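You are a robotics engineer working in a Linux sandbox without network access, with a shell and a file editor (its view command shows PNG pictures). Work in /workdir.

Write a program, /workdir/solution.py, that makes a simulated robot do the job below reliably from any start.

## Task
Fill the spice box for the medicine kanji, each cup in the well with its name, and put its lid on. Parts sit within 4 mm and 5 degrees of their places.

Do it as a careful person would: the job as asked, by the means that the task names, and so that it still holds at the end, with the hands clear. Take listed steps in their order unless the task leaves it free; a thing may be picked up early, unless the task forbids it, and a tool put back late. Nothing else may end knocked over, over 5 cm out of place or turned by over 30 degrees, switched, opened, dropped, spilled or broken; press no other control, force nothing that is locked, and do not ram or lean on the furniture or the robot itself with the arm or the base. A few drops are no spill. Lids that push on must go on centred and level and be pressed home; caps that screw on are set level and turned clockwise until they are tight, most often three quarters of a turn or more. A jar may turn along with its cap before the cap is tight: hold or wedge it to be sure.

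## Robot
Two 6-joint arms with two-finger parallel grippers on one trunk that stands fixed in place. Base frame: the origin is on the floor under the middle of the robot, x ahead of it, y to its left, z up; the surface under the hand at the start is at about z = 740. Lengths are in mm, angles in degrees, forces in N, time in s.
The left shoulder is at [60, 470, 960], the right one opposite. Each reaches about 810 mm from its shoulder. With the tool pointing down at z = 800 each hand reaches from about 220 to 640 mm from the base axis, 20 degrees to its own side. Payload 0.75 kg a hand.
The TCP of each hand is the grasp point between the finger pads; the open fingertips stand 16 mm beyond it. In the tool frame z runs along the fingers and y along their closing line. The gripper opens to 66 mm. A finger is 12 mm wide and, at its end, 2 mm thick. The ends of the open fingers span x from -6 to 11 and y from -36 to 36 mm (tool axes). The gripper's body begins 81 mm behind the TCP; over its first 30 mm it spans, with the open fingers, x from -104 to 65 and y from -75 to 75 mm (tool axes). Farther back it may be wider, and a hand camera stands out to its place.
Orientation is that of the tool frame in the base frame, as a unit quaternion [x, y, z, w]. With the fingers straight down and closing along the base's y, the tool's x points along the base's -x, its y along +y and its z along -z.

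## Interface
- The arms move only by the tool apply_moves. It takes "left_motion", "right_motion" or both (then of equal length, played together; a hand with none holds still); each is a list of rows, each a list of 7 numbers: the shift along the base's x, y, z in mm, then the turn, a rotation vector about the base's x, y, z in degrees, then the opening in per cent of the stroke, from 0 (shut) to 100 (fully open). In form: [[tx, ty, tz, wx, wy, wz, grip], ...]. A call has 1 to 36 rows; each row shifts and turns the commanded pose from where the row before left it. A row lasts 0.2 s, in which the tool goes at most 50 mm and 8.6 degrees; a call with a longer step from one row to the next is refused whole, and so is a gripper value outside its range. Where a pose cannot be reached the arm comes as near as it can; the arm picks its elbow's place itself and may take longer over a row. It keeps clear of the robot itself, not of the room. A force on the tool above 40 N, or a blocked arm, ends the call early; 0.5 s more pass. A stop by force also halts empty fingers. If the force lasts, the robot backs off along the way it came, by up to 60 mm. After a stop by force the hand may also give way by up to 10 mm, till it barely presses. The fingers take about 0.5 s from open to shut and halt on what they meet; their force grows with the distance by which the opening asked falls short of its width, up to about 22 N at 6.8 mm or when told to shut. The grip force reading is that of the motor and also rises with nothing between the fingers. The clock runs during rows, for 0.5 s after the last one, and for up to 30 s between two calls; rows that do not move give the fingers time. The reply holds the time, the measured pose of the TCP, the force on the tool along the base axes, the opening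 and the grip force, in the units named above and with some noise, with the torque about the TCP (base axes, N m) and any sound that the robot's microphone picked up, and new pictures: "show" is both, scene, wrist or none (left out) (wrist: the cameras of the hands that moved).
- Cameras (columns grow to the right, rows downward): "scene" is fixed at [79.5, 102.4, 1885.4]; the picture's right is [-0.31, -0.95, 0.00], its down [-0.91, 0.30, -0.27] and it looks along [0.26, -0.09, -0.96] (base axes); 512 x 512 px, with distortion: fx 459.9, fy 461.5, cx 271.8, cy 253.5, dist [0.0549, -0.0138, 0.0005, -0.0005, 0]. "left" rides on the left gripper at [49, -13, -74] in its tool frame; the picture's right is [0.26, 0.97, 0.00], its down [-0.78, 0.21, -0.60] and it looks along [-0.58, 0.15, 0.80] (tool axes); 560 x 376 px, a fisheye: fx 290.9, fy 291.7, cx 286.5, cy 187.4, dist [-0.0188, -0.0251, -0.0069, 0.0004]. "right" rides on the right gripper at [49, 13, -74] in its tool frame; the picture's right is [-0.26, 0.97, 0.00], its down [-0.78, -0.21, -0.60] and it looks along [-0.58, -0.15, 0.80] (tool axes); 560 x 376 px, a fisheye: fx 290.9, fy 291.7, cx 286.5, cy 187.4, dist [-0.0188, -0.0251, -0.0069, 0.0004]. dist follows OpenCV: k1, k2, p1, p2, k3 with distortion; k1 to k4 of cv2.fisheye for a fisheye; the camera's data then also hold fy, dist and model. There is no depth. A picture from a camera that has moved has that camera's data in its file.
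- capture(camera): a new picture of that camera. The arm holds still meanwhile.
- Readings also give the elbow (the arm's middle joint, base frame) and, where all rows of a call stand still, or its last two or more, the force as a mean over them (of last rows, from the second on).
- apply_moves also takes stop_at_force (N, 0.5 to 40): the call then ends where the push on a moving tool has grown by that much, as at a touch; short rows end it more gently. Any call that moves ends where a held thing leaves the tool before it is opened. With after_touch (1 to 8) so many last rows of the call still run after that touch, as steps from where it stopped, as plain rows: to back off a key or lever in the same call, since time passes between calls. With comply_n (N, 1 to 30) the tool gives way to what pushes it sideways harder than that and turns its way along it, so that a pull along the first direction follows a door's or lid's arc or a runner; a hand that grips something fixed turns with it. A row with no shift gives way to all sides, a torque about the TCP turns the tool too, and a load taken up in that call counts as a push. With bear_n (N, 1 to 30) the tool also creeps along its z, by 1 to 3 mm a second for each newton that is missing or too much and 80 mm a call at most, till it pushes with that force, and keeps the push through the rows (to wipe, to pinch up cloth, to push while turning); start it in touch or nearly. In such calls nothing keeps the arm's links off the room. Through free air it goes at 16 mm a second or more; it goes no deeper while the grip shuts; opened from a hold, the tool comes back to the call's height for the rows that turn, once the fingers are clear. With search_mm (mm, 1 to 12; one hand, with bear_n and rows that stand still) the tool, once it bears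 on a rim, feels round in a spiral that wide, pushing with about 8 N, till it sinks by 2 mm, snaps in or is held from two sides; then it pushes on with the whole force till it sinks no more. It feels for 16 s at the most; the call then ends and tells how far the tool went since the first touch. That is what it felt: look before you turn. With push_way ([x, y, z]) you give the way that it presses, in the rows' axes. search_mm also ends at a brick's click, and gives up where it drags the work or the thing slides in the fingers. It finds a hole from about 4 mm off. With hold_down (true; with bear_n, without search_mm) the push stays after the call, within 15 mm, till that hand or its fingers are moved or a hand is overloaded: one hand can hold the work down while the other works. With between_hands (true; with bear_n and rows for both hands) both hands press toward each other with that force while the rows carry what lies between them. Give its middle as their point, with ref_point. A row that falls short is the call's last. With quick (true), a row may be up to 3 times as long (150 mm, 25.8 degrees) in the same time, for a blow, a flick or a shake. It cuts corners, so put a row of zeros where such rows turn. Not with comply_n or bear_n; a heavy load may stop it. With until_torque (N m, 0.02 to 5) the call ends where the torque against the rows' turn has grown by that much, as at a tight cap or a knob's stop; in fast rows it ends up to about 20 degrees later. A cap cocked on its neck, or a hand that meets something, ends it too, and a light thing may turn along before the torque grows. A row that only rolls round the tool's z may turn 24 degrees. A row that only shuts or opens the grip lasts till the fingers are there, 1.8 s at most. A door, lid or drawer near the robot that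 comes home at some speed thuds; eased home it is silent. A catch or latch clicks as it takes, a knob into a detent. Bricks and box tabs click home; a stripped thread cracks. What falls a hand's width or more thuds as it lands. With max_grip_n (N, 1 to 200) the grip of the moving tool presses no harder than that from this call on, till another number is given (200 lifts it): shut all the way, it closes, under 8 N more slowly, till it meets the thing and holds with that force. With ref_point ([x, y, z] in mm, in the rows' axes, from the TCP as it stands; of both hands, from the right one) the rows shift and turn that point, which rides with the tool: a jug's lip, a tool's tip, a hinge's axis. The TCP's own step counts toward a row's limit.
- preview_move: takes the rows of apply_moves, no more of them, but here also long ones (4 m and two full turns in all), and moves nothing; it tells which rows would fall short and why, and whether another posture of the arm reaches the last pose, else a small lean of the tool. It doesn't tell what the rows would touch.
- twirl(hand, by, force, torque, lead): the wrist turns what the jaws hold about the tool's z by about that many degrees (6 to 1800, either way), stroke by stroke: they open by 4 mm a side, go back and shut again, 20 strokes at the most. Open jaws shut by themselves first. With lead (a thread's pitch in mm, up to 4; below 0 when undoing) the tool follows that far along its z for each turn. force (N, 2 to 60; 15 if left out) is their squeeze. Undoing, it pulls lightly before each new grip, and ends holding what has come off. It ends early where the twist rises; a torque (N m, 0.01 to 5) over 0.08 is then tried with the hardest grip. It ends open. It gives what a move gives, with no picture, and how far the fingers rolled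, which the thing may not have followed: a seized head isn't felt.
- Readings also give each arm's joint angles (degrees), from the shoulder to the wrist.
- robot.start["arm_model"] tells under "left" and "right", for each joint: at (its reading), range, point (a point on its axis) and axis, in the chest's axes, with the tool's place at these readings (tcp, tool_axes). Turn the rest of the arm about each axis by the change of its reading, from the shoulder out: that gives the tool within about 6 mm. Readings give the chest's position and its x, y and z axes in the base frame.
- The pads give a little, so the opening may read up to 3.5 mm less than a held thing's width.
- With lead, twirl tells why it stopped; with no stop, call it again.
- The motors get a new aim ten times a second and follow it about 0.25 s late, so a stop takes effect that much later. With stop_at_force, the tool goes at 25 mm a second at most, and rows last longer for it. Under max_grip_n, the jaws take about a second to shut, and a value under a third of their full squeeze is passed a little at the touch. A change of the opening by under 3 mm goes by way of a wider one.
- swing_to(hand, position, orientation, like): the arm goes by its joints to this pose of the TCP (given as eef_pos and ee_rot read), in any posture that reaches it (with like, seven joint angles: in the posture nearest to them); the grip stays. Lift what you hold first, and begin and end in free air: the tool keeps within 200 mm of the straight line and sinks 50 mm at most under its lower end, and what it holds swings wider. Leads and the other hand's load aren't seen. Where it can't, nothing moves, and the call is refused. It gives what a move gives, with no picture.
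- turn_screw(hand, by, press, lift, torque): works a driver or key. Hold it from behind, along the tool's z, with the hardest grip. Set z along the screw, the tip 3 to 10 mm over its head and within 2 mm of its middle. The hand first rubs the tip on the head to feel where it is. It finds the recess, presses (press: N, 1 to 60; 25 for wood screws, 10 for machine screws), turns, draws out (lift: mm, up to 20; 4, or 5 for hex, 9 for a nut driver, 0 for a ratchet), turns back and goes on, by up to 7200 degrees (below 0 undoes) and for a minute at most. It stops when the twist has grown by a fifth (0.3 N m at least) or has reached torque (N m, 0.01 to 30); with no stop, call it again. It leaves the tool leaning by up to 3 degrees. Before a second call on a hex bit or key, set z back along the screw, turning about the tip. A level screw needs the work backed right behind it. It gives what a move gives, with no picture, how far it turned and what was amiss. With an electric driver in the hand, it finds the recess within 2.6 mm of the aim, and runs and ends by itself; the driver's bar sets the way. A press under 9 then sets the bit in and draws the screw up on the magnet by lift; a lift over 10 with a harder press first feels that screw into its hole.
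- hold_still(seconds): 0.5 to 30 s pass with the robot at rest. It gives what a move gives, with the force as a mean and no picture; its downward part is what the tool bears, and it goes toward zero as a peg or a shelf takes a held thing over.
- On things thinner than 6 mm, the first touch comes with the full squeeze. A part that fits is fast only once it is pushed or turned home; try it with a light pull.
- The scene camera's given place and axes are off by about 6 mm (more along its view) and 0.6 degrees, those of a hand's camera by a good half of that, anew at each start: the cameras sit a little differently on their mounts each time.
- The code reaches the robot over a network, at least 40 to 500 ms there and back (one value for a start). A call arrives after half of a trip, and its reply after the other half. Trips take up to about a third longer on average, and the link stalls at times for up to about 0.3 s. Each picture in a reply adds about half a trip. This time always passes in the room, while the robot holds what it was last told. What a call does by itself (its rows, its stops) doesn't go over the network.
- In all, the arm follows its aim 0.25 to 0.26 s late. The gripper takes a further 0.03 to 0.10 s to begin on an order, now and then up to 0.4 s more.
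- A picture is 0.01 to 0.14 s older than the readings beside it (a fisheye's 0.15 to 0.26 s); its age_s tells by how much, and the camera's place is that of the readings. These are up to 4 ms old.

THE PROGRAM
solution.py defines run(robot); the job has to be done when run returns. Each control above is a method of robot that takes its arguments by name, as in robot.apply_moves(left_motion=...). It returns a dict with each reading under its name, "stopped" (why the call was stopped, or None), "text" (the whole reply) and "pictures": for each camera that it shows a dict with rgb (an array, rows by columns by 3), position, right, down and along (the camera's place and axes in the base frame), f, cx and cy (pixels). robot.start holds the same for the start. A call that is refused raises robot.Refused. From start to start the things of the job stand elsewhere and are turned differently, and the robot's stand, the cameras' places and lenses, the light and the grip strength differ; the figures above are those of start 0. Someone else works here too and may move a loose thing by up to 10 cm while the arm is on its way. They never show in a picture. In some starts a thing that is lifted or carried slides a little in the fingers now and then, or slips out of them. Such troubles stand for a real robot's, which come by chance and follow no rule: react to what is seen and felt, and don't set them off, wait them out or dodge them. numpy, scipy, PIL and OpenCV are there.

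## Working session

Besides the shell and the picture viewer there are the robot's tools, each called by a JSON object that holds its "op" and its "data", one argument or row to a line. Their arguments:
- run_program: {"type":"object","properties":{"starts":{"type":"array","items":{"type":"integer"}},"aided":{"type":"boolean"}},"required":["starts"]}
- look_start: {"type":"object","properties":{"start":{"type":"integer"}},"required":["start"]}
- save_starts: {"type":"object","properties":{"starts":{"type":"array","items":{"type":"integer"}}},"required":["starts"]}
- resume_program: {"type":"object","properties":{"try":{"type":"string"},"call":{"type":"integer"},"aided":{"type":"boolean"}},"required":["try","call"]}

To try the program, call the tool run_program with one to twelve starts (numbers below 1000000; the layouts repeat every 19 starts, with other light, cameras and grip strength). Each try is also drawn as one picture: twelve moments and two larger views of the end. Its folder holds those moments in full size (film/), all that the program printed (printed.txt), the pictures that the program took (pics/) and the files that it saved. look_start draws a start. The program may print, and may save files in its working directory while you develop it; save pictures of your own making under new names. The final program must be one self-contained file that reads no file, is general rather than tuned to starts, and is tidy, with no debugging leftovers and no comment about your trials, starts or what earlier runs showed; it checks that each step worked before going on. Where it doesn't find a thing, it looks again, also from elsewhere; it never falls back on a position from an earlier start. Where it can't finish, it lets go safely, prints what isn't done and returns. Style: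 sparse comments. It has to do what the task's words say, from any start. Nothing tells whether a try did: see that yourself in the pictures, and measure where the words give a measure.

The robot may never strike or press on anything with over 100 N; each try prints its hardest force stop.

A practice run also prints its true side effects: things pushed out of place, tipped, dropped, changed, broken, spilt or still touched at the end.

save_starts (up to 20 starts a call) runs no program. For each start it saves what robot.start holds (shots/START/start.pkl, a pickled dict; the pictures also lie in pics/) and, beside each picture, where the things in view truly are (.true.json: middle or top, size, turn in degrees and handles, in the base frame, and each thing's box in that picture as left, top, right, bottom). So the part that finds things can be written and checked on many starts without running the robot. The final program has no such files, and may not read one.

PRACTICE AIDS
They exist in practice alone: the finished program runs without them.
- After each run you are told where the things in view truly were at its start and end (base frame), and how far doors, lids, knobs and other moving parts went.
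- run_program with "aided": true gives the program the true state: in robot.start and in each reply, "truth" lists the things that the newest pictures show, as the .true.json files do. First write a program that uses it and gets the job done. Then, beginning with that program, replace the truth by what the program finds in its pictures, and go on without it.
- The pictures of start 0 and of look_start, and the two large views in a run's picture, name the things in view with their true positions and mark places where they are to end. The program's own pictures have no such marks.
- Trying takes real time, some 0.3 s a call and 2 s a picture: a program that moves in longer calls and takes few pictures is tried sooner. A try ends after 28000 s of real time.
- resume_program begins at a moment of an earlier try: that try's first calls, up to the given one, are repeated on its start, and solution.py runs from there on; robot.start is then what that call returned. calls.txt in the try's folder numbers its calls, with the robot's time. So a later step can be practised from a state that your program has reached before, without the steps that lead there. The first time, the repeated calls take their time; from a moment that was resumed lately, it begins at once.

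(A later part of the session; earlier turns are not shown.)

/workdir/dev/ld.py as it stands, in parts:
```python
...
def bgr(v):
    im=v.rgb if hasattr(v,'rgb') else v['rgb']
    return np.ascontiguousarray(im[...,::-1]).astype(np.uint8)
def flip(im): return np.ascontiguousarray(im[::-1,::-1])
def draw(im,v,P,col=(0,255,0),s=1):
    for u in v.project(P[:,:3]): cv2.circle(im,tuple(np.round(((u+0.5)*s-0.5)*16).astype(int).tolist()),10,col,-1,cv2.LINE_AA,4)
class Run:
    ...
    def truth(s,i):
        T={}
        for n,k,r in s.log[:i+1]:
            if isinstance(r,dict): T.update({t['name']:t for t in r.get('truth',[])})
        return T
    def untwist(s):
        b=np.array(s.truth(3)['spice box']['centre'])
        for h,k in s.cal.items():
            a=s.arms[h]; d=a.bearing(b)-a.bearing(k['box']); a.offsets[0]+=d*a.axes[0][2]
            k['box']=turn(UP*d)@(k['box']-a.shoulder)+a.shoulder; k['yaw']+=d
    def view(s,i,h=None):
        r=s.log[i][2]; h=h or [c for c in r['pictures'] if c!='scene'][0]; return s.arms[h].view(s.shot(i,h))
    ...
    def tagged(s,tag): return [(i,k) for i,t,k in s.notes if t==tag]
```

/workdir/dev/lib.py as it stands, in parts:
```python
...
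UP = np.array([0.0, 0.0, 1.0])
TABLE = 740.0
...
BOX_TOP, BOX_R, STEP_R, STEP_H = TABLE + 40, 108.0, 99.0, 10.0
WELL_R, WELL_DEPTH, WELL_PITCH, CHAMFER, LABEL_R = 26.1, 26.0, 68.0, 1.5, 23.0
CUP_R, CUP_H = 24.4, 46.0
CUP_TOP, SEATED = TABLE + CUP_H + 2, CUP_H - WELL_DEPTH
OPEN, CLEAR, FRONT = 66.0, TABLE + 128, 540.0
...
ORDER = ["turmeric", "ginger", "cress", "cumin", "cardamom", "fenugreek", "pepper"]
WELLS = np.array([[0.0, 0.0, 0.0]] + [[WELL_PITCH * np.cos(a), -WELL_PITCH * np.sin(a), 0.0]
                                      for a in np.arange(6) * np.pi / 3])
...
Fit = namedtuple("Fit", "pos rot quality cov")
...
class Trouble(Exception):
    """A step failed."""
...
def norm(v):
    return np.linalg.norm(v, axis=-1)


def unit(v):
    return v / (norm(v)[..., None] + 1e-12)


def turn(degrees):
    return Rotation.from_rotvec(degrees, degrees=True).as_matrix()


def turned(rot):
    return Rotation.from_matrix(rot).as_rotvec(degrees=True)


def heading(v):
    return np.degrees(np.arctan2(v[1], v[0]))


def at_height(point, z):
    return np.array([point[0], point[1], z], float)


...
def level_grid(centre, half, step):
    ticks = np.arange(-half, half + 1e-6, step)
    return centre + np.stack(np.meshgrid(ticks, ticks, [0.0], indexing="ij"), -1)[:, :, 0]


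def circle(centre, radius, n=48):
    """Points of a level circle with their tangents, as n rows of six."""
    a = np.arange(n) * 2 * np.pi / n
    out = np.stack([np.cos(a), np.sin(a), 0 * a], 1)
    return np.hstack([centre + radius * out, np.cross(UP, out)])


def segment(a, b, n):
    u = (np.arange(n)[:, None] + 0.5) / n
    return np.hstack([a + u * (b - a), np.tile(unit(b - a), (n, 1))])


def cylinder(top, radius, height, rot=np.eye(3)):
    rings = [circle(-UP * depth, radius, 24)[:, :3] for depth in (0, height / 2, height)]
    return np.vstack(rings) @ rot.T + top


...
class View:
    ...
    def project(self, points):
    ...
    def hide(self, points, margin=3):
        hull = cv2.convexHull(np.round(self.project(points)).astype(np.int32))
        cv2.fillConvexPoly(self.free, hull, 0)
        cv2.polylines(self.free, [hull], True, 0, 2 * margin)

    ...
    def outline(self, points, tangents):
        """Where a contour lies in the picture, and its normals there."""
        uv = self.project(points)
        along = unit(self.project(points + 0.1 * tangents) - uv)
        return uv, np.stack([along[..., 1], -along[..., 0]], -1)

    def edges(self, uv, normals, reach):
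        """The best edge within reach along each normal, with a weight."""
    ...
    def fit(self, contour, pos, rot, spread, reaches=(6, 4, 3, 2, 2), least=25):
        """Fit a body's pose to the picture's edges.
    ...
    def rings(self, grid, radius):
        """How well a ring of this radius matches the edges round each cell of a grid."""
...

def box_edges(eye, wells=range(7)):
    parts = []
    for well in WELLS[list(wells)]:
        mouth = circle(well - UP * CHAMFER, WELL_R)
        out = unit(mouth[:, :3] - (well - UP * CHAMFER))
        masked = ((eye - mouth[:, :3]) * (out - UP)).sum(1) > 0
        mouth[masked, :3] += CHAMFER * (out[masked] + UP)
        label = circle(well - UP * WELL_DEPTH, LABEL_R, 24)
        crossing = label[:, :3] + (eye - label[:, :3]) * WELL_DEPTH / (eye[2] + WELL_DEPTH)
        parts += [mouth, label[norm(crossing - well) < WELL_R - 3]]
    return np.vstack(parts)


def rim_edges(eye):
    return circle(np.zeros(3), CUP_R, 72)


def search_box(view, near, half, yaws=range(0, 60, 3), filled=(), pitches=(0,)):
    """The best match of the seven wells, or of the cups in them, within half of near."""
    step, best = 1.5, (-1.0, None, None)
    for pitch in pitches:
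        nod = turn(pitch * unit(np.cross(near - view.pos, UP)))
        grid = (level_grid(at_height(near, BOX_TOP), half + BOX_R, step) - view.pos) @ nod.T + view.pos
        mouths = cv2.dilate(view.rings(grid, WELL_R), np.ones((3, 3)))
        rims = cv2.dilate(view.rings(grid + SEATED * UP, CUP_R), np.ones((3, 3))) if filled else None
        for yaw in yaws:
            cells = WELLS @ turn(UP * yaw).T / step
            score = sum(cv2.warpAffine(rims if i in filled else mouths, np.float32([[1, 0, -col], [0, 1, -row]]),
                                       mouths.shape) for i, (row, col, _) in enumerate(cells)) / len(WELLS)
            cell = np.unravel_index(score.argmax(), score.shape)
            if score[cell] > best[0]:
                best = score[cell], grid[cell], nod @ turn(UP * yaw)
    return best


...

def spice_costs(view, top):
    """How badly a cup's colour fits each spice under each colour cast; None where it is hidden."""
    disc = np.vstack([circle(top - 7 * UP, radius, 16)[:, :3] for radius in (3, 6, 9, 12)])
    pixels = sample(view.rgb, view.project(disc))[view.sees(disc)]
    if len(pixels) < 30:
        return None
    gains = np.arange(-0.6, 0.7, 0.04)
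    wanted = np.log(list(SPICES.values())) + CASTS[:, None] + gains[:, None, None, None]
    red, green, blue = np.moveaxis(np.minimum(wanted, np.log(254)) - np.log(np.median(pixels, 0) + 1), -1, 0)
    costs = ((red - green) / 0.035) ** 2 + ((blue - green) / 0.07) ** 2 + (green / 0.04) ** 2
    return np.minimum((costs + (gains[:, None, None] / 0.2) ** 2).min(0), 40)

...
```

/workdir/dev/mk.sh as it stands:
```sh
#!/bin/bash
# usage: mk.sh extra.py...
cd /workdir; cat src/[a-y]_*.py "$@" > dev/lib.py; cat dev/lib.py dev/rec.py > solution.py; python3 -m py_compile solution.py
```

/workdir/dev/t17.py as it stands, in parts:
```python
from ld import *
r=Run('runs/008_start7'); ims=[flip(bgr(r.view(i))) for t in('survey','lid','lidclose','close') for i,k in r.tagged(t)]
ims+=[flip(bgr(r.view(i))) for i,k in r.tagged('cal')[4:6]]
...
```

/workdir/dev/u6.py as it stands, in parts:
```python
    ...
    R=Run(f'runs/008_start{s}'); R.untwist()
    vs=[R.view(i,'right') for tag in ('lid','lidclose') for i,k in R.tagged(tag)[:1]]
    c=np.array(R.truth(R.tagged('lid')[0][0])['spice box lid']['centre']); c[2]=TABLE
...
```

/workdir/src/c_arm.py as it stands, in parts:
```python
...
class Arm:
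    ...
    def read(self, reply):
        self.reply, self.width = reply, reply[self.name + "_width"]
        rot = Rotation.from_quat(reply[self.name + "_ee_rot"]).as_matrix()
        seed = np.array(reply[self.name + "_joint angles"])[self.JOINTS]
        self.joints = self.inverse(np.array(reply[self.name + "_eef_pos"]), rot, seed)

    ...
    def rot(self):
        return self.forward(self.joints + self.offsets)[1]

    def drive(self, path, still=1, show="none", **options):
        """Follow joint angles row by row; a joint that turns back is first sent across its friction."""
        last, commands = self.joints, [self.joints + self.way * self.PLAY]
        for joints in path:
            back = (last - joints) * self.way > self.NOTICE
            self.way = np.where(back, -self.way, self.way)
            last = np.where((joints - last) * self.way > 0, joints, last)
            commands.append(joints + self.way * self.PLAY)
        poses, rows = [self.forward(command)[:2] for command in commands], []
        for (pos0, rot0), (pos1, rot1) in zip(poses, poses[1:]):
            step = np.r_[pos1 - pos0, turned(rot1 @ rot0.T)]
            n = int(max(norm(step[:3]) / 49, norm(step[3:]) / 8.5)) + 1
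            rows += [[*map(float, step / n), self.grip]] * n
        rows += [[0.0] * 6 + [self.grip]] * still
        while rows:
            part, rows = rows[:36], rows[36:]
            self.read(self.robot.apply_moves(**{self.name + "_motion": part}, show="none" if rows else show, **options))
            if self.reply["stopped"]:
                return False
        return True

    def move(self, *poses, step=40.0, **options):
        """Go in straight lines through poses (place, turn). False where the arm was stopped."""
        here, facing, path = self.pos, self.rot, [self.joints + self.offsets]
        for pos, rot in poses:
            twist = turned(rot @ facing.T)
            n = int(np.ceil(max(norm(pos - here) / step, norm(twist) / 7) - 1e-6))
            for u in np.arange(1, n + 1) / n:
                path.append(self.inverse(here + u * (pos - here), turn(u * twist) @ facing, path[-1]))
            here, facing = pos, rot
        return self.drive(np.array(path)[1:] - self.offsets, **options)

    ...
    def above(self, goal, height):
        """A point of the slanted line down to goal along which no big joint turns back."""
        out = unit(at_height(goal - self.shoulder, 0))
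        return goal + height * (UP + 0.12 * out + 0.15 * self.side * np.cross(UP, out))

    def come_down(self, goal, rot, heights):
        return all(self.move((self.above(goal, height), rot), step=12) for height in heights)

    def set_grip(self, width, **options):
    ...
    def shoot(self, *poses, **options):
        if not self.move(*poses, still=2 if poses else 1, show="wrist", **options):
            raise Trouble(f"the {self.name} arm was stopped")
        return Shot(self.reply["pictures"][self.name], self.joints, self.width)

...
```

```bash
cd /workdir; for s in 7 9; do echo == $s; grep -v '^cal' runs/011_start$s/out.txt | cut -c1-330; done; cat > dev/u7.py <<'E'
from ld import *
R=Run('runs/011_start7'); ims=[]
for tag in ('boxside','lid','held','aside','side','done'):
    for i,k in R.tagged(tag):
        ims.append(flip(bgr(R.log[i][2]['pictures'][k['arm']])))
ims=ims[:15]
cv2.imwrite('v/a.png',np.vstack([np.hstack(ims[i:i+3]) for i in range(0,15,3)]))
E
python3 dev/u7.py
```

```text
== 7
box [ 474.  -154.4  780. ] 27.758813716289065 [0.4 1.6] [  7.3 -16.4 -18.1 -21.2 -12.9 -10.9]
[260.   0. 785.] {'stopped': None, 'text': 'every row is in reach', 'every row is in reach': '', 'truth': [{'name': 'spice box', 'centre': [471.0, -152.0, 760.0], 'size': [216.0, 216.0, 40.0], 'yaw': -92.0, 'tilt': 0, 'foot_top_z': [740.0, 780.0]}, {'name': 'turmeric cup', 'centre': [518.0, 366.0, 763.0], 'size': [49.0, 49.0, 46
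[240.   0. 785.] {'stopped': None, 'text': "right hand would fall short: row 1 (row 1: the arm would meet the robot's body; short by 17.0 mm and 2.0 degrees; no clear posture reaches the last pose from here; it does with the tool turned by [-14.0, 6.0, 1.0] degrees about the base axes)", 'right hand would fall short': "row 1 (ro
[ 250. -100.  785.] {'stopped': None, 'text': 'every row is in reach', 'every row is in reach': '', 'truth': [{'name': 'spice box', 'centre': [471.0, -152.0, 760.0], 'size': [216.0, 216.0, 40.0], 'yaw': -92.0, 'tilt': 0, 'foot_top_z': [740.0, 780.0]}, {'name': 'turmeric cup', 'centre': [518.0, 366.0, 763.0], 'size': [49.0, 49.0,
[ 220. -100.  785.] {'stopped': None, 'text': "right hand would fall short: row 1 (row 1: the arm would meet the robot's body; short by 45.0 mm and 6.0 degrees; no clear posture reaches the last pose from here)", 'right hand would fall short': "row 1 (row 1: the arm would meet the robot's body; short by 45.0 mm and 6.0 degrees; 
[ 200. -200.  785.] {'stopped': None, 'text': "right hand would fall short: row 1 (row 1: the arm would meet the robot's body; short by 56.0 mm and 8.0 degrees; no clear posture reaches the last pose from here)", 'right hand would fall short': "row 1 (row 1: the arm would meet the robot's body; short by 56.0 mm and 8.0 degrees; 
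[270.  80. 785.] {'stopped': None, 'text': 'every row is in reach', 'every row is in reach': '', 'truth': [{'name': 'spice box', 'centre': [471.0, -152.0, 760.0], 'size': [216.0, 216.0, 40.0], 'yaw': -92.0, 'tilt': 0, 'foot_top_z': [740.0, 780.0]}, {'name': 'turmeric cup', 'centre': [518.0, 366.0, 763.0], 'size': [49.0, 49.0, 46
grasp [ 0.8 -0.3  0.6]
27.5 [ 0.3 -0.  -0.2] 19.8 [-0.1, -1.8, 2.8]
{'box': ([471.0, -152.0, 760.0], 0), 'box lid': ([517.0, -506.0, 775.0], 0)}
lifted [ 0.4  1.3 -7.5] [3.1, -0.6, -6.7] [ 516.3 -505.1  817.7] {'box': ([471.0, -152.0, 760.0], 0), 'box lid': ([517.0, -505.0, 854.0], 0)}
aside [ 560.1 -329.1  825.7] {'box': ([471.0, -152.0, 760.0], 0), 'box lid': ([560.0, -329.0, 861.0], 1)}
h40 [ 478.1 -154.2  820.1] {'box': ([471.0, -152.0, 760.0], 0), 'box lid': ([478.0, -153.0, 853.0], 0)}
h5 [ 471.4 -151.4  784.7] {'box': ([471.0, -152.0, 760.0], 0), 'box lid': ([471.0, -151.0, 818.0], 1)}
h-8 [ 471.2 -151.7  773.7] [0.8, 1.1, 0.2] {'box': ([471.0, -152.0, 760.0], 0), 'box lid': ([471.0, -151.0, 807.0], 0)}
h-14 [ 471.8 -151.7  772.4] [-2.6, -1.6, 9.2] {'box': ([471.0, -152.0, 760.0], 0), 'box lid': ([471.0, -152.0, 806.0], 0)}
2.7, -1.5, 14.7]
right_mean force: [-2.85, -1.79, 12.39]
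right_torque: [-0.15, 0.09, 0.0]
right_width: 27.3
right_finger_force: 20.0
right_joint angles: [36.8, 38.3, 0.0, 76.5, 2.3, 60.2, 1.7]
right_elbow: [246.8, -331.6, 1158.0]
right joints allow a turn about the tool's z of: [170.0, -170.0]
chest position: [-0.4, 0.0, 960.0]
chest axes: [[1.0, 0.0, 0.0004], [0.0, 1.0, 0.0], [-0.0004, 0.0, 1.0]]
pressed [ 473.6 -150.6  771.8] [-2.7, -1.5, 14.7] {'box': ([471.0, -152.0, 760.0], 0), 'box lid': ([473.0, -151.0, 806.0], 0)}
{'box': ([471.0, -152.0, 760.0], 0), 'box lid': ([472.0, -151.0, 806.0], 0)}
done

== 9
box [ 421.  -102.2  780. ] 32.51322076323499 [-0.2 -0. ] [ 19.4 -25.6 -29.2 -26.5 -28.4 -25.7]
[260.   0. 785.] {'stopped': None, 'text': 'every row is in reach', 'every row is in reach': '', 'truth': [{'name': 'spice box', 'centre': [424.0, -101.0, 760.0], 'size': [216.0, 216.0, 40.0], 'yaw': -87.0, 'tilt': 0, 'foot_top_z': [740.0, 780.0]}, {'name': 'turmeric cup', 'centre': [403.0, 122.0, 767.0], 'size': [49.0, 49.0, 46
[240.   0. 785.] {'stopped': None, 'text': 'every row is in reach', 'every row is in reach': '', 'truth': [{'name': 'spice box', 'centre': [424.0, -101.0, 760.0], 'size': [216.0, 216.0, 40.0], 'yaw': -87.0, 'tilt': 0, 'foot_top_z': [740.0, 780.0]}, {'name': 'turmeric cup', 'centre': [403.0, 122.0, 767.0], 'size': [49.0, 49.0, 46
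[ 250. -100.  785.] {'stopped': None, 'text': 'every row is in reach', 'every row is in reach': '', 'truth': [{'name': 'spice box', 'centre': [424.0, -101.0, 760.0], 'size': [216.0, 216.0, 40.0], 'yaw': -87.0, 'tilt': 0, 'foot_top_z': [740.0, 780.0]}, {'name': 'turmeric cup', 'centre': [403.0, 122.0, 767.0], 'size': [49.0, 49.0,
[ 220. -100.  785.] {'stopped': None, 'text': "right hand would fall short: row 1 (row 1: the arm would meet the robot's body; short by 33.0 mm and 4.0 degrees; no clear posture reaches the last pose from here; it does with the tool turned by [-10.0, 28.0, 6.0] degrees about the base axes)", 'right hand would fall short': "row 1
[ 200. -200.  785.] {'stopped': None, 'text': "right hand would fall short: row 1 (row 1: the arm would meet the robot's body; short by 47.0 mm and 7.0 degrees; no clear posture reaches the last pose from here)", 'right hand would fall short': "row 1 (row 1: the arm would meet the robot's body; short by 47.0 mm and 7.0 degrees; 
[270.  80. 785.] {'stopped': None, 'text': 'every row is in reach', 'every row is in reach': '', 'truth': [{'name': 'spice box', 'centre': [424.0, -101.0, 760.0], 'size': [216.0, 216.0, 40.0], 'yaw': -87.0, 'tilt': 0, 'foot_top_z': [740.0, 780.0]}, {'name': 'turmeric cup', 'centre': [403.0, 122.0, 767.0], 'size': [49.0, 49.0, 46
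grasp [-0.4 -0.5  0.2]
27.0 [-1.8 -0.7 -0.8] 33.6 [0.9, -1.5, 4.2]
{'box': ([424.0, -101.0, 760.0], 0), 'box lid': ([430.0, -418.0, 775.0], 0)}
lifted [-0.5  0.4 -5.8] [1.5, 0.2, -7.3] [ 430.8 -418.8  820. ] {'box': ([424.0, -101.0, 760.0], 0), 'box lid': ([431.0, -417.0, 855.0], 0)}
aside [ 536.7 -264.8  821.3] {'box': ([424.0, -101.0, 760.0], 0), 'box lid': ([536.0, -263.0, 857.0], 0)}
h40 [ 430.5 -101.   818.9] {'box': ([424.0, -101.0, 760.0], 0), 'box lid': ([429.0, -102.0, 853.0], 0)}
h5 [ 424.5 -100.4  785.1] {'box': ([424.0, -101.0, 760.0], 0), 'box lid': ([423.0, -102.0, 820.0], 1)}
h-8 [ 423.4 -101.9  773. ] [1.0, -0.1, -0.2] {'box': ([424.0, -101.0, 760.0], 0), 'box lid': ([422.0, -103.0, 808.0], 1)}
h-14 [ 424.  -100.8  771.2] [-3.1, -4.3, 8.7] {'box': ([424.0, -101.0, 760.0], 0), 'box lid': ([423.0, -102.0, 806.0], 0)}
, 13.4]
right_mean force: [-4.07, -4.58, 12.49]
right_torque: [-0.24, 0.11, -0.1]
right_width: 27.0
right_finger_force: 33.1
right_joint angles: [45.7, 37.8, 0.0, 77.7, 0.4, 57.8, 2.7]
right_elbow: [222.4, -304.8, 1163.6]
right joints allow a turn about the tool's z of: [170.0, -170.0]
chest position: [-0.3, -0.0, 960.0]
chest axes: [[1.0, 0.0, 0.0003], [0.0, 1.0, 0.0001], [-0.0003, -0.0001, 1.0]]
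pressed [424.8 -99.6 770.8] [-4.5, -4.7, 13.4] {'box': ([424.0, -101.0, 760.0], 0), 'box lid': ([423.0, -102.0, 806.0], 0)}
{'box': ([424.0, -101.0, 760.0], 0), 'box lid': ([423.0, -102.0, 806.0], 0)}
done
```

View /workdir/v/a.png

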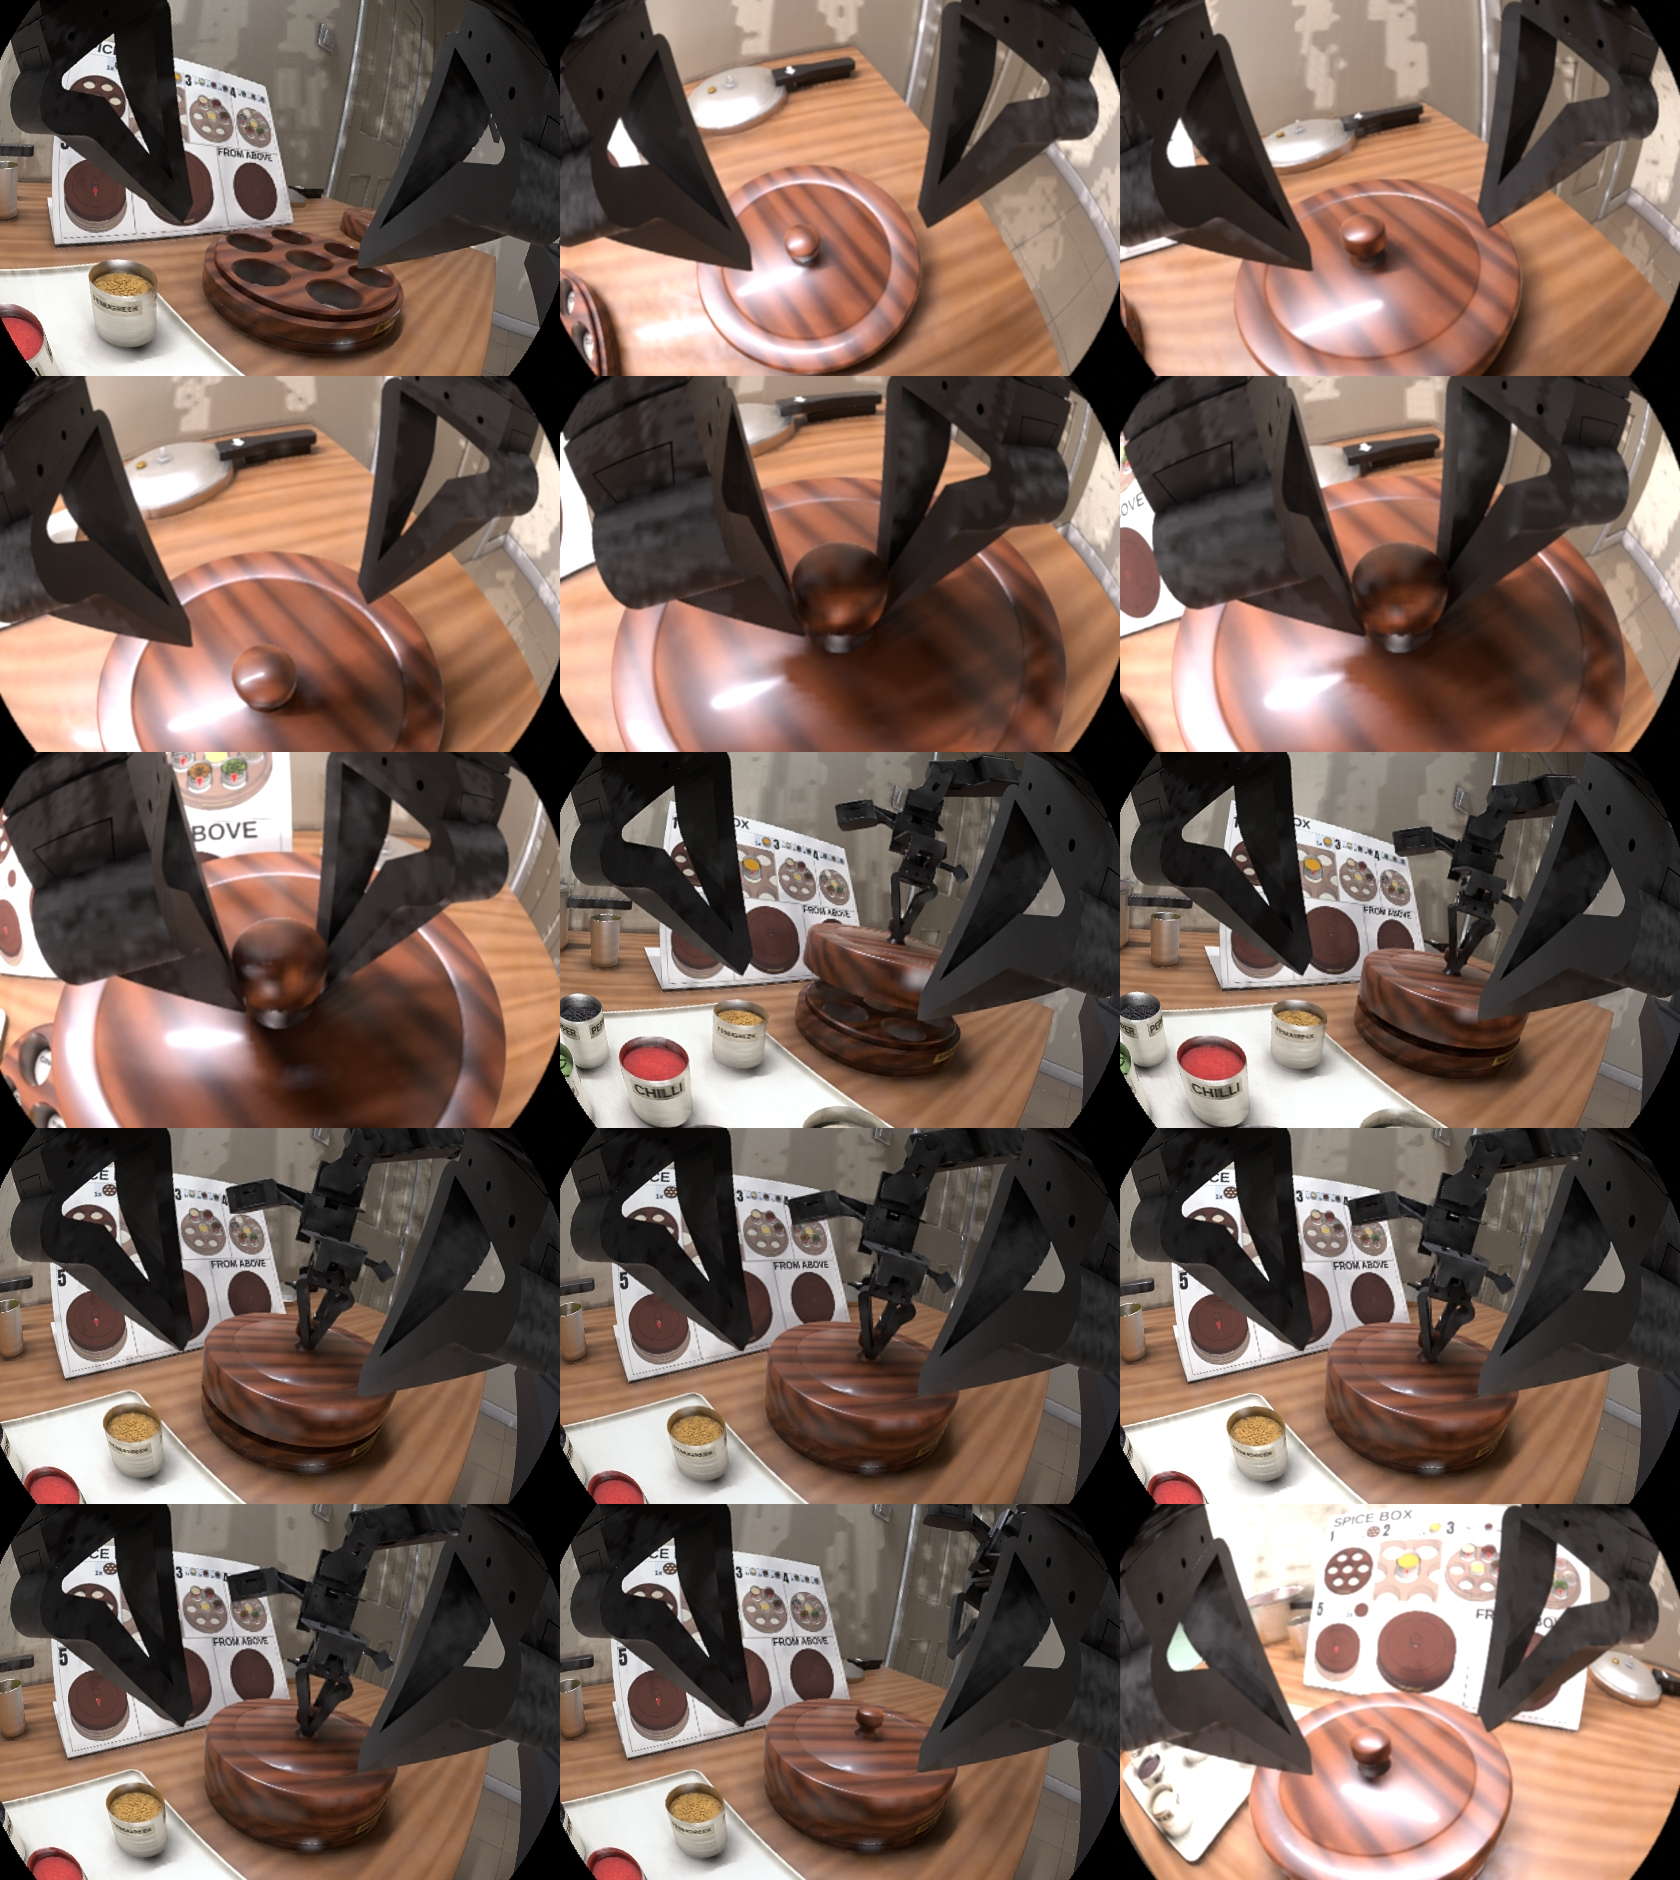

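```bash
cd /workdir; cat > dev/u8.py <<'E'
from ld import *
ims=[]
for s in (7,9):
  R=Run(f'runs/011_start{s}')
  for tag,j in (('side',0),('side',-1)):
    i,k=R.tagged(tag)[j]; v=R.view(i,'left'); T=R.truth(i); S=3.5
    im=cv2.resize(bgr(v),None,fx=S,fy=S,interpolation=cv2.INTER_CUBIC); im=(255*(im/255)**0.7).astype(np.uint8)
    b=at_height(T['spice box']['centre'],TABLE); l=np.array(T['spice box lid']['centre'])-35.5*UP
    for r,h in ((108,0),(108,30)): draw(im,v,circle(b+h*UP,r,72),(255,0,0),S)
    for r,h in ((108,0),(108,30),(80,41)): draw(im,v,circle(l+h*UP,r,72),(0,255,0),S)
    for r,h in ((14,61),(1,71)): draw(im,v,circle(l+h*UP,r,16),(0,255,0),S)
    c=(v.project(l+10*UP)*S).astype(int); y0=max(c[1]-350,0)
    ims.append(flip(im[y0:y0+700,c[0]-420:c[0]+420]))
cv2.imwrite('v/a.png',np.vstack([np.hstack(ims[i:i+2]) for i in (0,2)]))
E
python3 dev/u8.py
```

```text
(no output)
```

View /workdir/v/a.png

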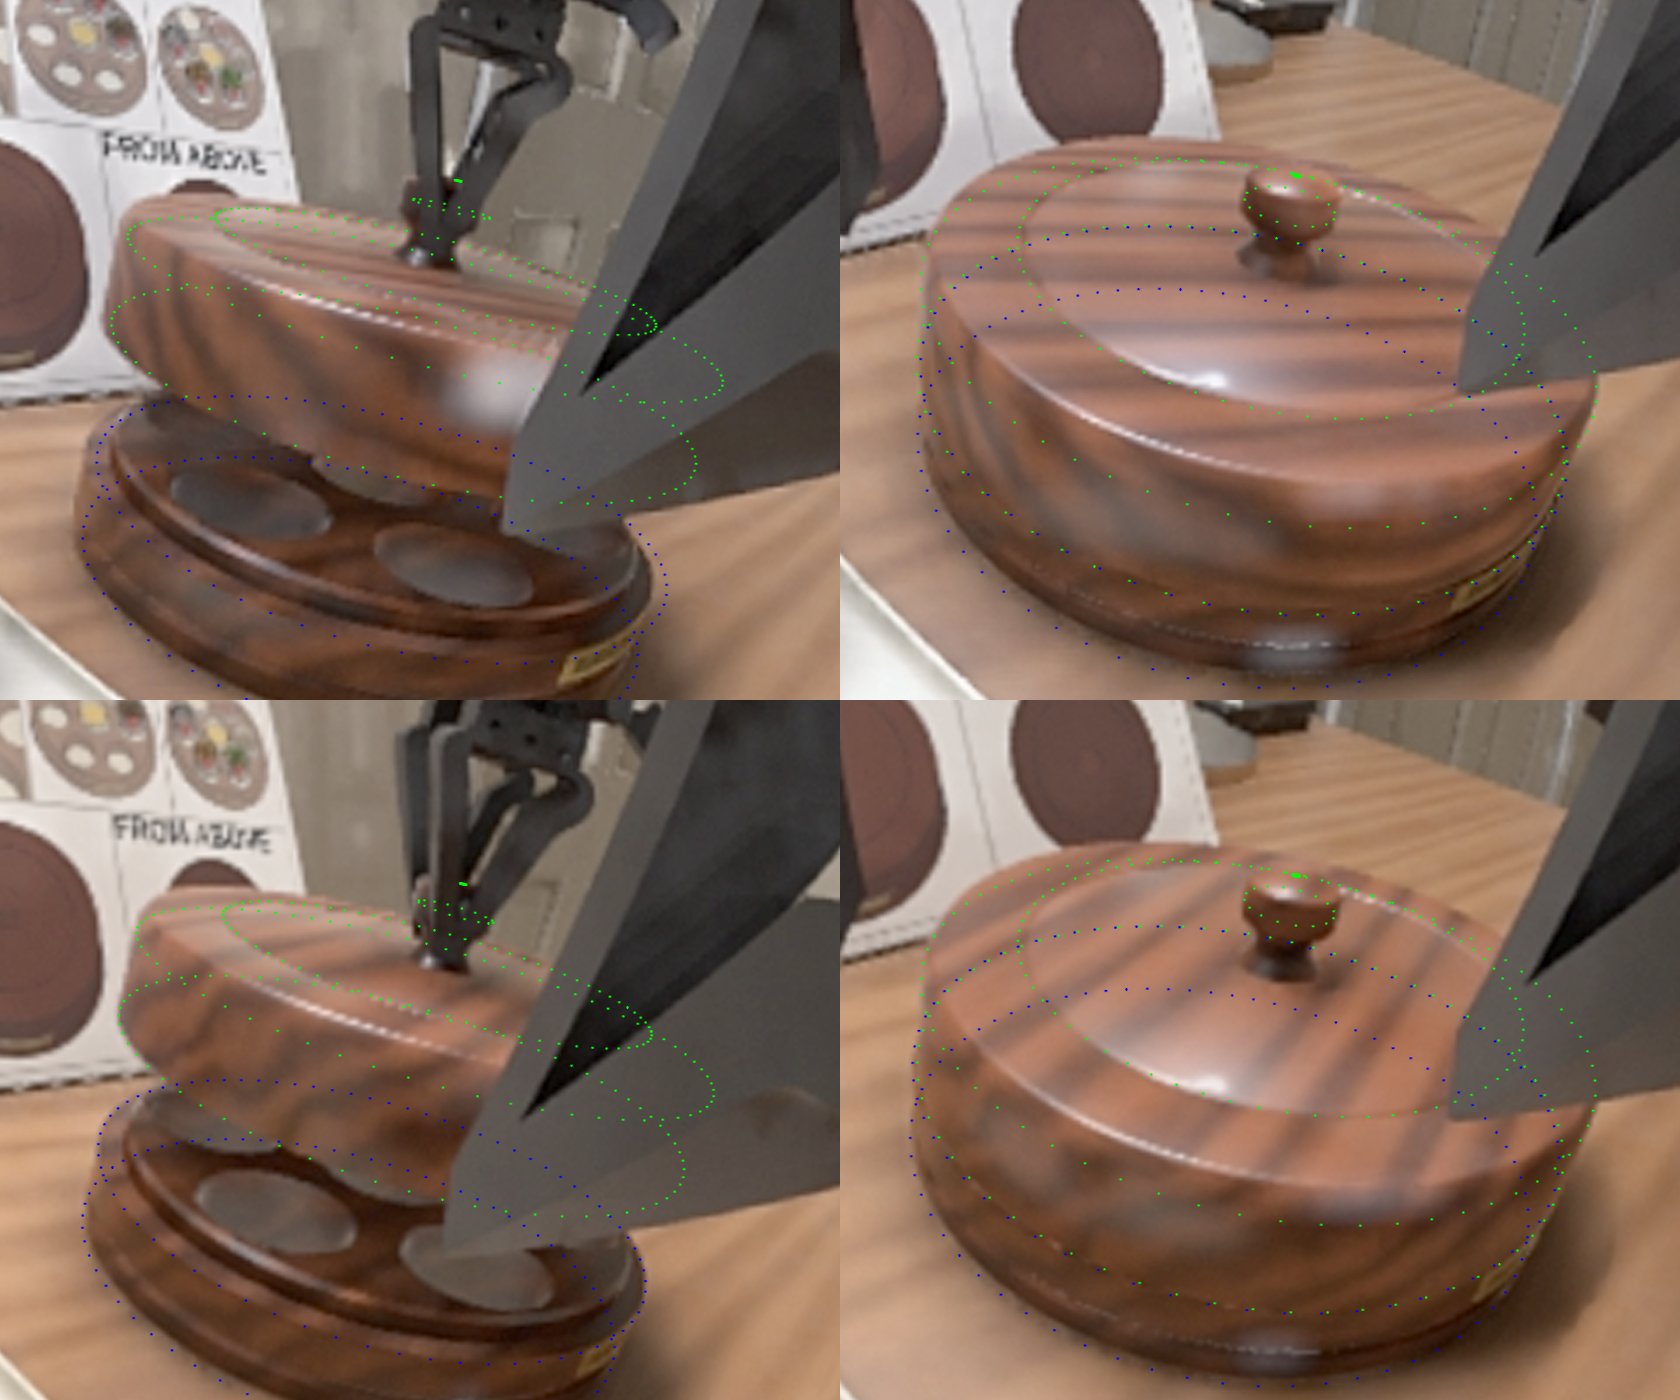

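```bash
cd /workdir; cat > dev/u9.py <<'E'
from ld import *
def bun(eye,c,a,b,n=32):
    S=np.array([a,a,b]); d=(eye-c)/S; D=norm(d); w=d/D; u=unit(np.cross(w,[1,0.01,0])); M=np.array([u,np.cross(w,u),w])
    ring=circle(np.zeros(3),np.sqrt(1-1/D**2),n)
    return np.hstack([(ring[:,:3]@M+w/D)*S+c, unit(ring[:,3:]@M*S)])
def model(eye,p):
    a,b,rd,hd,ho=p; ring=circle(np.zeros(3),1,96); near=ring[:,:2]@eye[:2]>108
    parts=[bun(eye,(71-b)*UP,a,b),circle(hd*UP,rd,96),circle(ho*UP,107.5,96)[~near],circle(0.5*UP,108,96)[near]]
    d=norm(eye[:2])
    if d>150:
        for s in (1,-1):
            q=turn(UP*(heading(eye)+s*np.degrees(np.arccos(108/d))))[:,0]*108; parts.append(segment(q+3*UP,q+36*UP,8))
    return np.vstack(parts)
data=[]
for run in ('008_start1','008_start3','008_start7','008_start8','008_start9','008_start10','011_start7','011_start9'):
    R=Run('runs/'+run)
    if run<'009': R.untwist()
    L=[(i,'right') for tag in ('lid','lidclose','held') for i,k in R.tagged(tag)]+[(i,'left') for i,k in R.tagged('side')[:3]]
    for i,h in L:
        v=R.view(i,h); c=np.array(R.truth(i)['spice box lid']['centre'])-35.3*UP; data.append([v,c,c.copy(),run,i])
p=np.array([14,10,79,42,39.])
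for it in range(4):
    obs=[]
    for d in data:
        v=d[0]; best=None
        for sh in ([np.zeros(3)] if it else [np.array([x,y,0.]) for x in (-6,0,6) for y in (-6,0,6)]):
            f=v.fit(lambda e:model(e,p),d[2]+sh,np.eye(3),[6,6,3,.5,.5,.01],(6,4,3,2,2))
            if best is None or f.quality>best.quality: best=f
        d[2]=best.pos; f=best; d[5:]=[f]
        e=(v.pos-f.pos)@f.rot; m=model(e,p); uv,nr=v.outline(m[:,:3]@f.rot.T+f.pos,m[:,3:]@f.rot.T); fo,w=v.edges(uv,nr,2.5); obs.append((v,f,e,nr,fo,w))
    def res(x):
        out=[]
        for j,(v,f,e,nr,fo,w) in enumerate(obs):
            m=model(e,x[:5]); out.append(((v.project(m[:,:3]@f.rot.T+f.pos+x[5+3*j:8+3*j])-fo)*nr).sum(1)*np.sqrt(w))
        return np.concatenate(out+[x[5:]/3])
    X=least_squares(res,np.r_[p,np.zeros(3*len(obs))],loss='cauchy',f_scale=0.6,max_nfev=4).x; p=X[:5]; print(p)
for v,c,_,run,i,f in data: print(run,i,(v.pos-c).round(),f.pos-c,round(f.quality,2),turned(f.rot)[:2])
E
time python3 dev/u9.py
```

```text
[14.12 10.6  79.42 41.52 38.87]
[14.27 10.62 79.57 41.25 39.02]
[14.38 10.54 79.64 41.1  39.1 ]
[14.54 10.38 79.71 41.06 39.23]
008_start1 6 [-62. -33. 361.] [11.25  6.1  -0.66] 0.89 [-0.06  0.26]
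008_start1 7 [-54. -12. 212.] [11.56  5.23 -2.41] 0.85 [-0.07 -0.44]
008_start3 6 [-72. -22. 369.] [ 2.33  1.45 -3.3 ] 0.89 [-0.    0.36]
008_start3 7 [-50.  -2. 214.] [ 2.92  1.13 -4.71] 0.83 [-0.41  0.66]
008_start7 6 [-191.  116.  371.] [ 7.81 -1.15 -5.09] 0.59 [0.16 0.13]
008_start7 7 [-52.  25. 214.] [ 5.39 -0.12 -7.49] 0.8 [-0.34 -0.1 ]
008_start8 6 [-128.  117.  365.] [ 1.96 -3.46 -6.02] 0.73 [-0.06 -0.08]
008_start8 7 [-49.  19. 213.] [ 0.82 -1.01 -5.9 ] 0.76 [-0.3  -0.05]
008_start9 6 [-111.   24.  374.] [-2.13 -2.76 -4.24] 0.83 [-0.08  0.2 ]
008_start9 7 [-57.   7. 214.] [-1.29 -3.07 -5.49] 0.79 [-0.29  0.51]
008_start10 6 [-188.  -17.  375.] [ 0.9  -0.83 -4.65] 0.81 [-0.08  0.02]
008_start10 7 [-57.   4. 217.] [ 0.3  -1.73 -5.96] 0.78 [-0.27 -0.01]
011_start7 23 [-105.   10.  278.] [ 1.54  0.97 -7.  ] 0.84 [-0.02  0.16]
011_start7 24 [-142.   14.  187.] [ 4.29 -0.63 -8.38] 0.62 [ 0.35 -0.15]
011_start7 25 [-45.   9. 191.] [ 1.87  1.02 -6.29] 0.81 [-0.15  0.19]
011_start7 30 [-51.  19. 134.] [ 1.78  0.19 -4.9 ] 0.61 [-0.25  0.2 ]
011_start7 31 [-50.  18. 134.] [ 1.91  3.04 -3.98] 0.43 [0.07 0.36]
011_start7 36 [-194.  299.   89.] [ 2.87  1.71 -0.04] 0.68 [-0.64 -0.24]
011_start7 40 [-187.  296.  125.] [ 4.3   0.66 -2.43] 0.77 [ 0.09 -0.67]
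011_start7 41 [-157.  239.  167.] [ 5.29 -0.71 -3.5 ] 0.72 [ 0.03 -0.55]
011_start9 23 [-109.  -14.  281.] [-3.18 -3.31 -5.38] 0.82 [0.02 0.03]
011_start9 24 [-146.  -15.  188.] [-2.6  -3.05 -4.12] 0.78 [0.01 0.33]
011_start9 25 [-51.  -2. 192.] [-3.2  -3.13 -5.16] 0.81 [-0.1   0.03]
011_start9 30 [-62.   5. 135.] [-4.09 -3.31 -4.44] 0.72 [-0.08 -0.04]
011_start9 31 [-61.   5. 136.] [-5.29  0.63 -1.1 ] 0.49 [-0.13  0.12]
011_start9 36 [-180.  312.  104.] [ 2.21 -1.85 -1.24] 0.7 [-0.12 -0.17]
011_start9 40 [-174.  311.  135.] [ 1.52 -1.69 -3.09] 0.7 [ 0.5  -0.08]
011_start9 41 [-153.  243.  166.] [-0.02 -1.58 -1.93] 0.74 [0.27 0.15]
real	0m41.641s
user	0m43.796s
sys	0m0.536s
```

```bash
cd /workdir; python3 - <<'E'
import re
p='src/a_head.py'; s=open(p).read()
s=s.replace("WELL_R, WELL_DEPTH, WELL_PITCH, CHAMFER, LABEL_R = 26.1, 26.0, 68.0, 1.5, 23.0\nCUP_R, CUP_H = 24.4, 46.0\n",
"WELL_R, WELL_DEPTH, WELL_PITCH, CHAMFER, LABEL_R = 26.1, 27.0, 68.0, 1.5, 23.8\nCUP_R, CUP_H, CUP_WALL = 24.4, 46.0, 0.8\nLID_H, GROOVE_R, KNOB, KNOB_AXES = 38.5, 79.2, 60.0 * UP, np.array([14.3, 14.3, 10.3])\n")
open(p,'w').write(s)
p='src/b_view.py'; s=open(p).read()
a=s.index("def box_edges"); b=s.index("def search_box")
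s=s[:a]+'''def rim_edges(eye, n=72):
    """A cup's rim; on the near side its inner edge shows. A cup's frame lies in the middle of its mouth."""
    rim = circle(np.zeros(3), CUP_R, n)
    near = rim[:, :3] @ eye > CUP_R ** 2
    rim[near, :3] *= 1 - CUP_WALL / CUP_R * (eye[2] > 0)
    return rim[near | (eye[2] > 0)]


def wall_edges(eye, radius, top, bottom, n):
    """The two sides and the visible foot of an upright cylinder."""
    foot = circle(bottom * UP, radius, n)
    parts = [foot[(foot[:, :2] @ eye[:2] > radius ** 2) | (eye[2] < bottom)]]
    if norm(eye[:2]) > 1.2 * radius:
        for way in (1, -1):
            side = turn(UP * (heading(eye) + way * np.degrees(np.arccos(radius / norm(eye[:2])))))[:, 0] * radius
            parts.append(segment(side + (bottom + 2) * UP, side + (top - 2) * UP, 12))
    return np.vstack(parts)


def cup_edges(eye):
    return np.vstack([rim_edges(eye), wall_edges(eye, CUP_R, 0, 0.8 - CUP_H, 72)])


def lid_edges(eye):
    """The lid's frame lies in the middle of its lower rim."""
    sight = (eye - KNOB) / KNOB_AXES
    across = unit(np.cross(sight, [1.0, 0.01, 0]))
    knob = circle(UP / norm(sight), np.sqrt(1 - norm(sight) ** -2), 32).reshape(-1, 3)
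    knob = (knob @ [across, np.cross(unit(sight), across), unit(sight)] * KNOB_AXES).reshape(-1, 6) + np.r_[KNOB, 0, 0, 0]
    top = circle(LID_H * UP, BOX_R - 1.2, 96)
    return np.vstack([knob, circle((LID_H + 2) * UP, GROOVE_R, 96), top[top[:, :2] @ eye[:2] < BOX_R ** 2],
                      wall_edges(eye, BOX_R, LID_H, 0, 96)])


def box_edges(eye, cups=None):
    """The mouths and labels of the empty wells, and the rims of the cups (well: top) in the others."""
    cups, parts = cups or {}, [np.zeros((0, 6))]
    for well in np.delete(WELLS, list(cups), 0):
        mouth = circle(well - UP * CHAMFER, WELL_R)
        out = unit(mouth[:, :3] - (well - UP * CHAMFER))
        masked = ((eye - mouth[:, :3]) * (out - UP)).sum(1) > 0
        mouth[masked, :3] += CHAMFER * (out[masked] + UP)
        label = circle(well - UP * WELL_DEPTH, LABEL_R, 24)
        crossing = label[:, :3] + (eye - label[:, :3]) * WELL_DEPTH / (eye[2] + WELL_DEPTH)
        parts += [mouth, label[norm(crossing - well) < WELL_R - 3]]
    edges = np.vstack(parts)
    for top in cups.values():
        rays = eye - edges[:, :3]
        for height in (SEATED / 2, SEATED):
            passing = edges[:, :3] + rays * (height - edges[:, 2:3]) / rays[:, 2:]
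            clear = norm((passing - top)[:, :2]) > CUP_R + 2
            edges, rays = edges[clear], rays[clear]
    return np.vstack([edges] + [rim_edges(eye - top, 36) + np.r_[top, 0, 0, 0] for top in cups.values()])


'''+s[b:]
s=s.replace('''def spice_costs(view, top):''','''def search_lid(view, near, half):
    """The best fit of the lid, lying flat, within half of near."""
    grid = level_grid(near + LID_H * UP, half + BOX_R + 10, 2.0)
    score = view.rings(grid, BOX_R - 1) + view.rings(grid + 2 * UP, GROOVE_R) + view.rings(grid + KNOB - LID_H * UP, KNOB_AXES[0])
    score, fits = cv2.blur(score, (3, 3)) * (norm(grid - near - LID_H * UP) < half), []
    for _ in range(3):
        middle = grid[np.unravel_index(score.argmax(), score.shape)]
        fits.append(view.fit(lid_edges, middle - LID_H * UP, np.eye(3), [6, 6, 4, 1, 1, 0.1], (8, 6, 4, 3, 2, 2), 120))
        score[norm(grid - middle) < 10] = 0
    return max(fits, key=lambda fit: fit.quality)


def spice_costs(view, top):''')
open(p,'w').write(s)
p='src/c_arm.py'; s=open(p).read()
s=s.replace('''            if self.reply["stopped"]:
                return False
        return True
''','''            if self.reply["stopped"]:
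                raise Trouble(f"the {self.name} arm {self.reply['stopped']}")
''')
s=s.replace('''"""Go in straight lines through poses (place, turn). False where the arm was stopped."""''','''"""Go in straight lines through poses (place, turn)."""''')
s=s.replace("        return self.drive(np.array(path)[1:]","        self.drive(np.array(path)[1:]")
s=s.replace('''        return all(self.move((self.above(goal, height), rot), step=12) for height in heights)
''','''        for height in heights:
            self.move((self.above(goal, height), rot), step=12)
''')
s=s.replace('''        if not self.move(*poses, still=2 if poses else 1, show="wrist", **options):
            raise Trouble(f"the {self.name} arm was stopped")
''','''        self.move(*poses, still=2 if poses else 1, show="wrist", **options)
''')
open(p,'w').write(s)
E
cat > dev/u10.py <<'E'
from ld import *
import lib
# model tuning: held cup and box in the same picture
for s in (1,5,8,10):
    R=Run(f'runs/009_start{s}')
    helds=dict(R.tagged('held'))
    for i,k in R.tagged('hover'):
      for ii in (i-1,i):
        T=R.truth(ii); name=ORDER[k['index']]
        cup=T[name+' cup']; box=T['spice box']
        f0=Fit(*helds[ii]['fit']); a=R.arms[k['arm']]; v=R.view(ii,k['arm'])
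        f=v.fit(cup_edges,f0.pos,np.eye(3),[3,3,3,3,3,.1],(5,3,2,2))
        v.hide(cylinder(f.pos,CUP_R+1,CUP_H,f.rot))
        cups={j:WELLS[j]+SEATED*UP for j in range(k['index'])}
        b=v.fit(lambda e:box_edges(e,cups),k['box'],k['rot'],[2,2,2,.5,.5,.5],(6,4,3,2,2))
        est=f.pos-23*f.rot[:,2]-b.pos
        tru=np.array(cup['centre'])-np.array(box['centre'])-20*UP
        B=turn(UP*heading(a.rot[:,2]-a.rot[:,0]))
        print(s,name,k['arm'],'q %.2f %.2f'%(f.quality,b.quality),'err',(est-tru)@B,'tilt',(turned(f.rot)@B)[:2],cup['tilt'],'box',(b.pos-k['box'])@B,np.sqrt(np.diag(b.cov))[:3], 'in hand',(f.pos-a.pos)@a.rot)
E
dev/mk.sh; python3 dev/u10.py
```

```text
1 turmeric left q 0.88 0.78 err [ 0.24  1.6  -0.89] tilt [ 1.16 -1.06] 1 box [ 0.02 -0.1  -0.13] [0.2  0.45 0.48] in hand [-2.67  0.11 -0.33]
1 turmeric left q 0.83 0.67 err [ 0.56  1.56 -1.74] tilt [ 0.49 -1.05] 1 box [-0.69  0.04  1.45] [0.18 0.18 0.26] in hand [-2.63  0.31 -0.23]
5 turmeric left q 0.96 0.74 err [-0.44  0.92  0.03] tilt [ 0.1  -0.28] 1 box [-0.26  0.04  0.14] [0.21 0.37 0.45] in hand [-0.6   0.15  0.97]
5 turmeric left q 0.81 0.72 err [ 0.04  0.13 -1.22] tilt [ 0.22 -0.9 ] 0 box [-0.48  0.92  0.54] [0.21 0.2  0.31] in hand [-0.29  0.15  1.19]
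5 ginger left q 0.89 0.80 err [-0.76  0.8   1.57] tilt [2.21 0.37] 3 box [ 0.47 -0.19 -0.65] [0.43 0.56 0.75] in hand [-0.03 -0.05  0.59]
5 ginger left q 0.77 0.67 err [-0.83  0.44  1.42] tilt [ 0.11 -1.17] 0 box [ 0.46  0.56 -0.96] [0.4  0.43 0.63] in hand [ 0.13 -0.33  0.8 ]
8 turmeric right q 0.88 0.89 err [ 0.87 -0.13 -2.44] tilt [-0.1  -1.21] 0 box [-0.03  0.09 -0.01] [0.22 0.26 0.46] in hand [1.74 0.16 0.04]
8 turmeric right q 0.93 0.82 err [-0.25 -0.27 -2.39] tilt [ 0.23 -1.08] 0 box [-0.14  0.27  0.05] [0.18 0.17 0.28] in hand [ 1.32 -0.16  0.12]
8 ginger right q 0.85 0.83 err [ 0.81 -1.47 -0.44] tilt [-0.68 -0.83] 1 box [ 0.07  0.01 -0.12] [0.3  0.51 0.74] in hand [0.63 0.02 0.55]
8 ginger right q 0.87 0.85 err [ 0.21  0.08 -2.44] tilt [ 0.34 -1.03] 1 box [-0.68 -1.09  0.95] [0.21 0.2  0.29] in hand [ 1.37 -0.12  3.24]
10 turmeric left q 0.80 0.75 err [ 0.44  1.52 -0.31] tilt [-0.29 -0.33] 1 box [-0.14  0.1   0.14] [0.21 0.49 0.52] in hand [-2.6  -0.03  1.83]
10 turmeric left q 0.82 0.72 err [1.21 0.73 0.29] tilt [ 0.14 -0.67] 0 box [-0.68  0.67 -0.36] [0.21 0.17 0.25] in hand [-2.47  0.    1.63]
```

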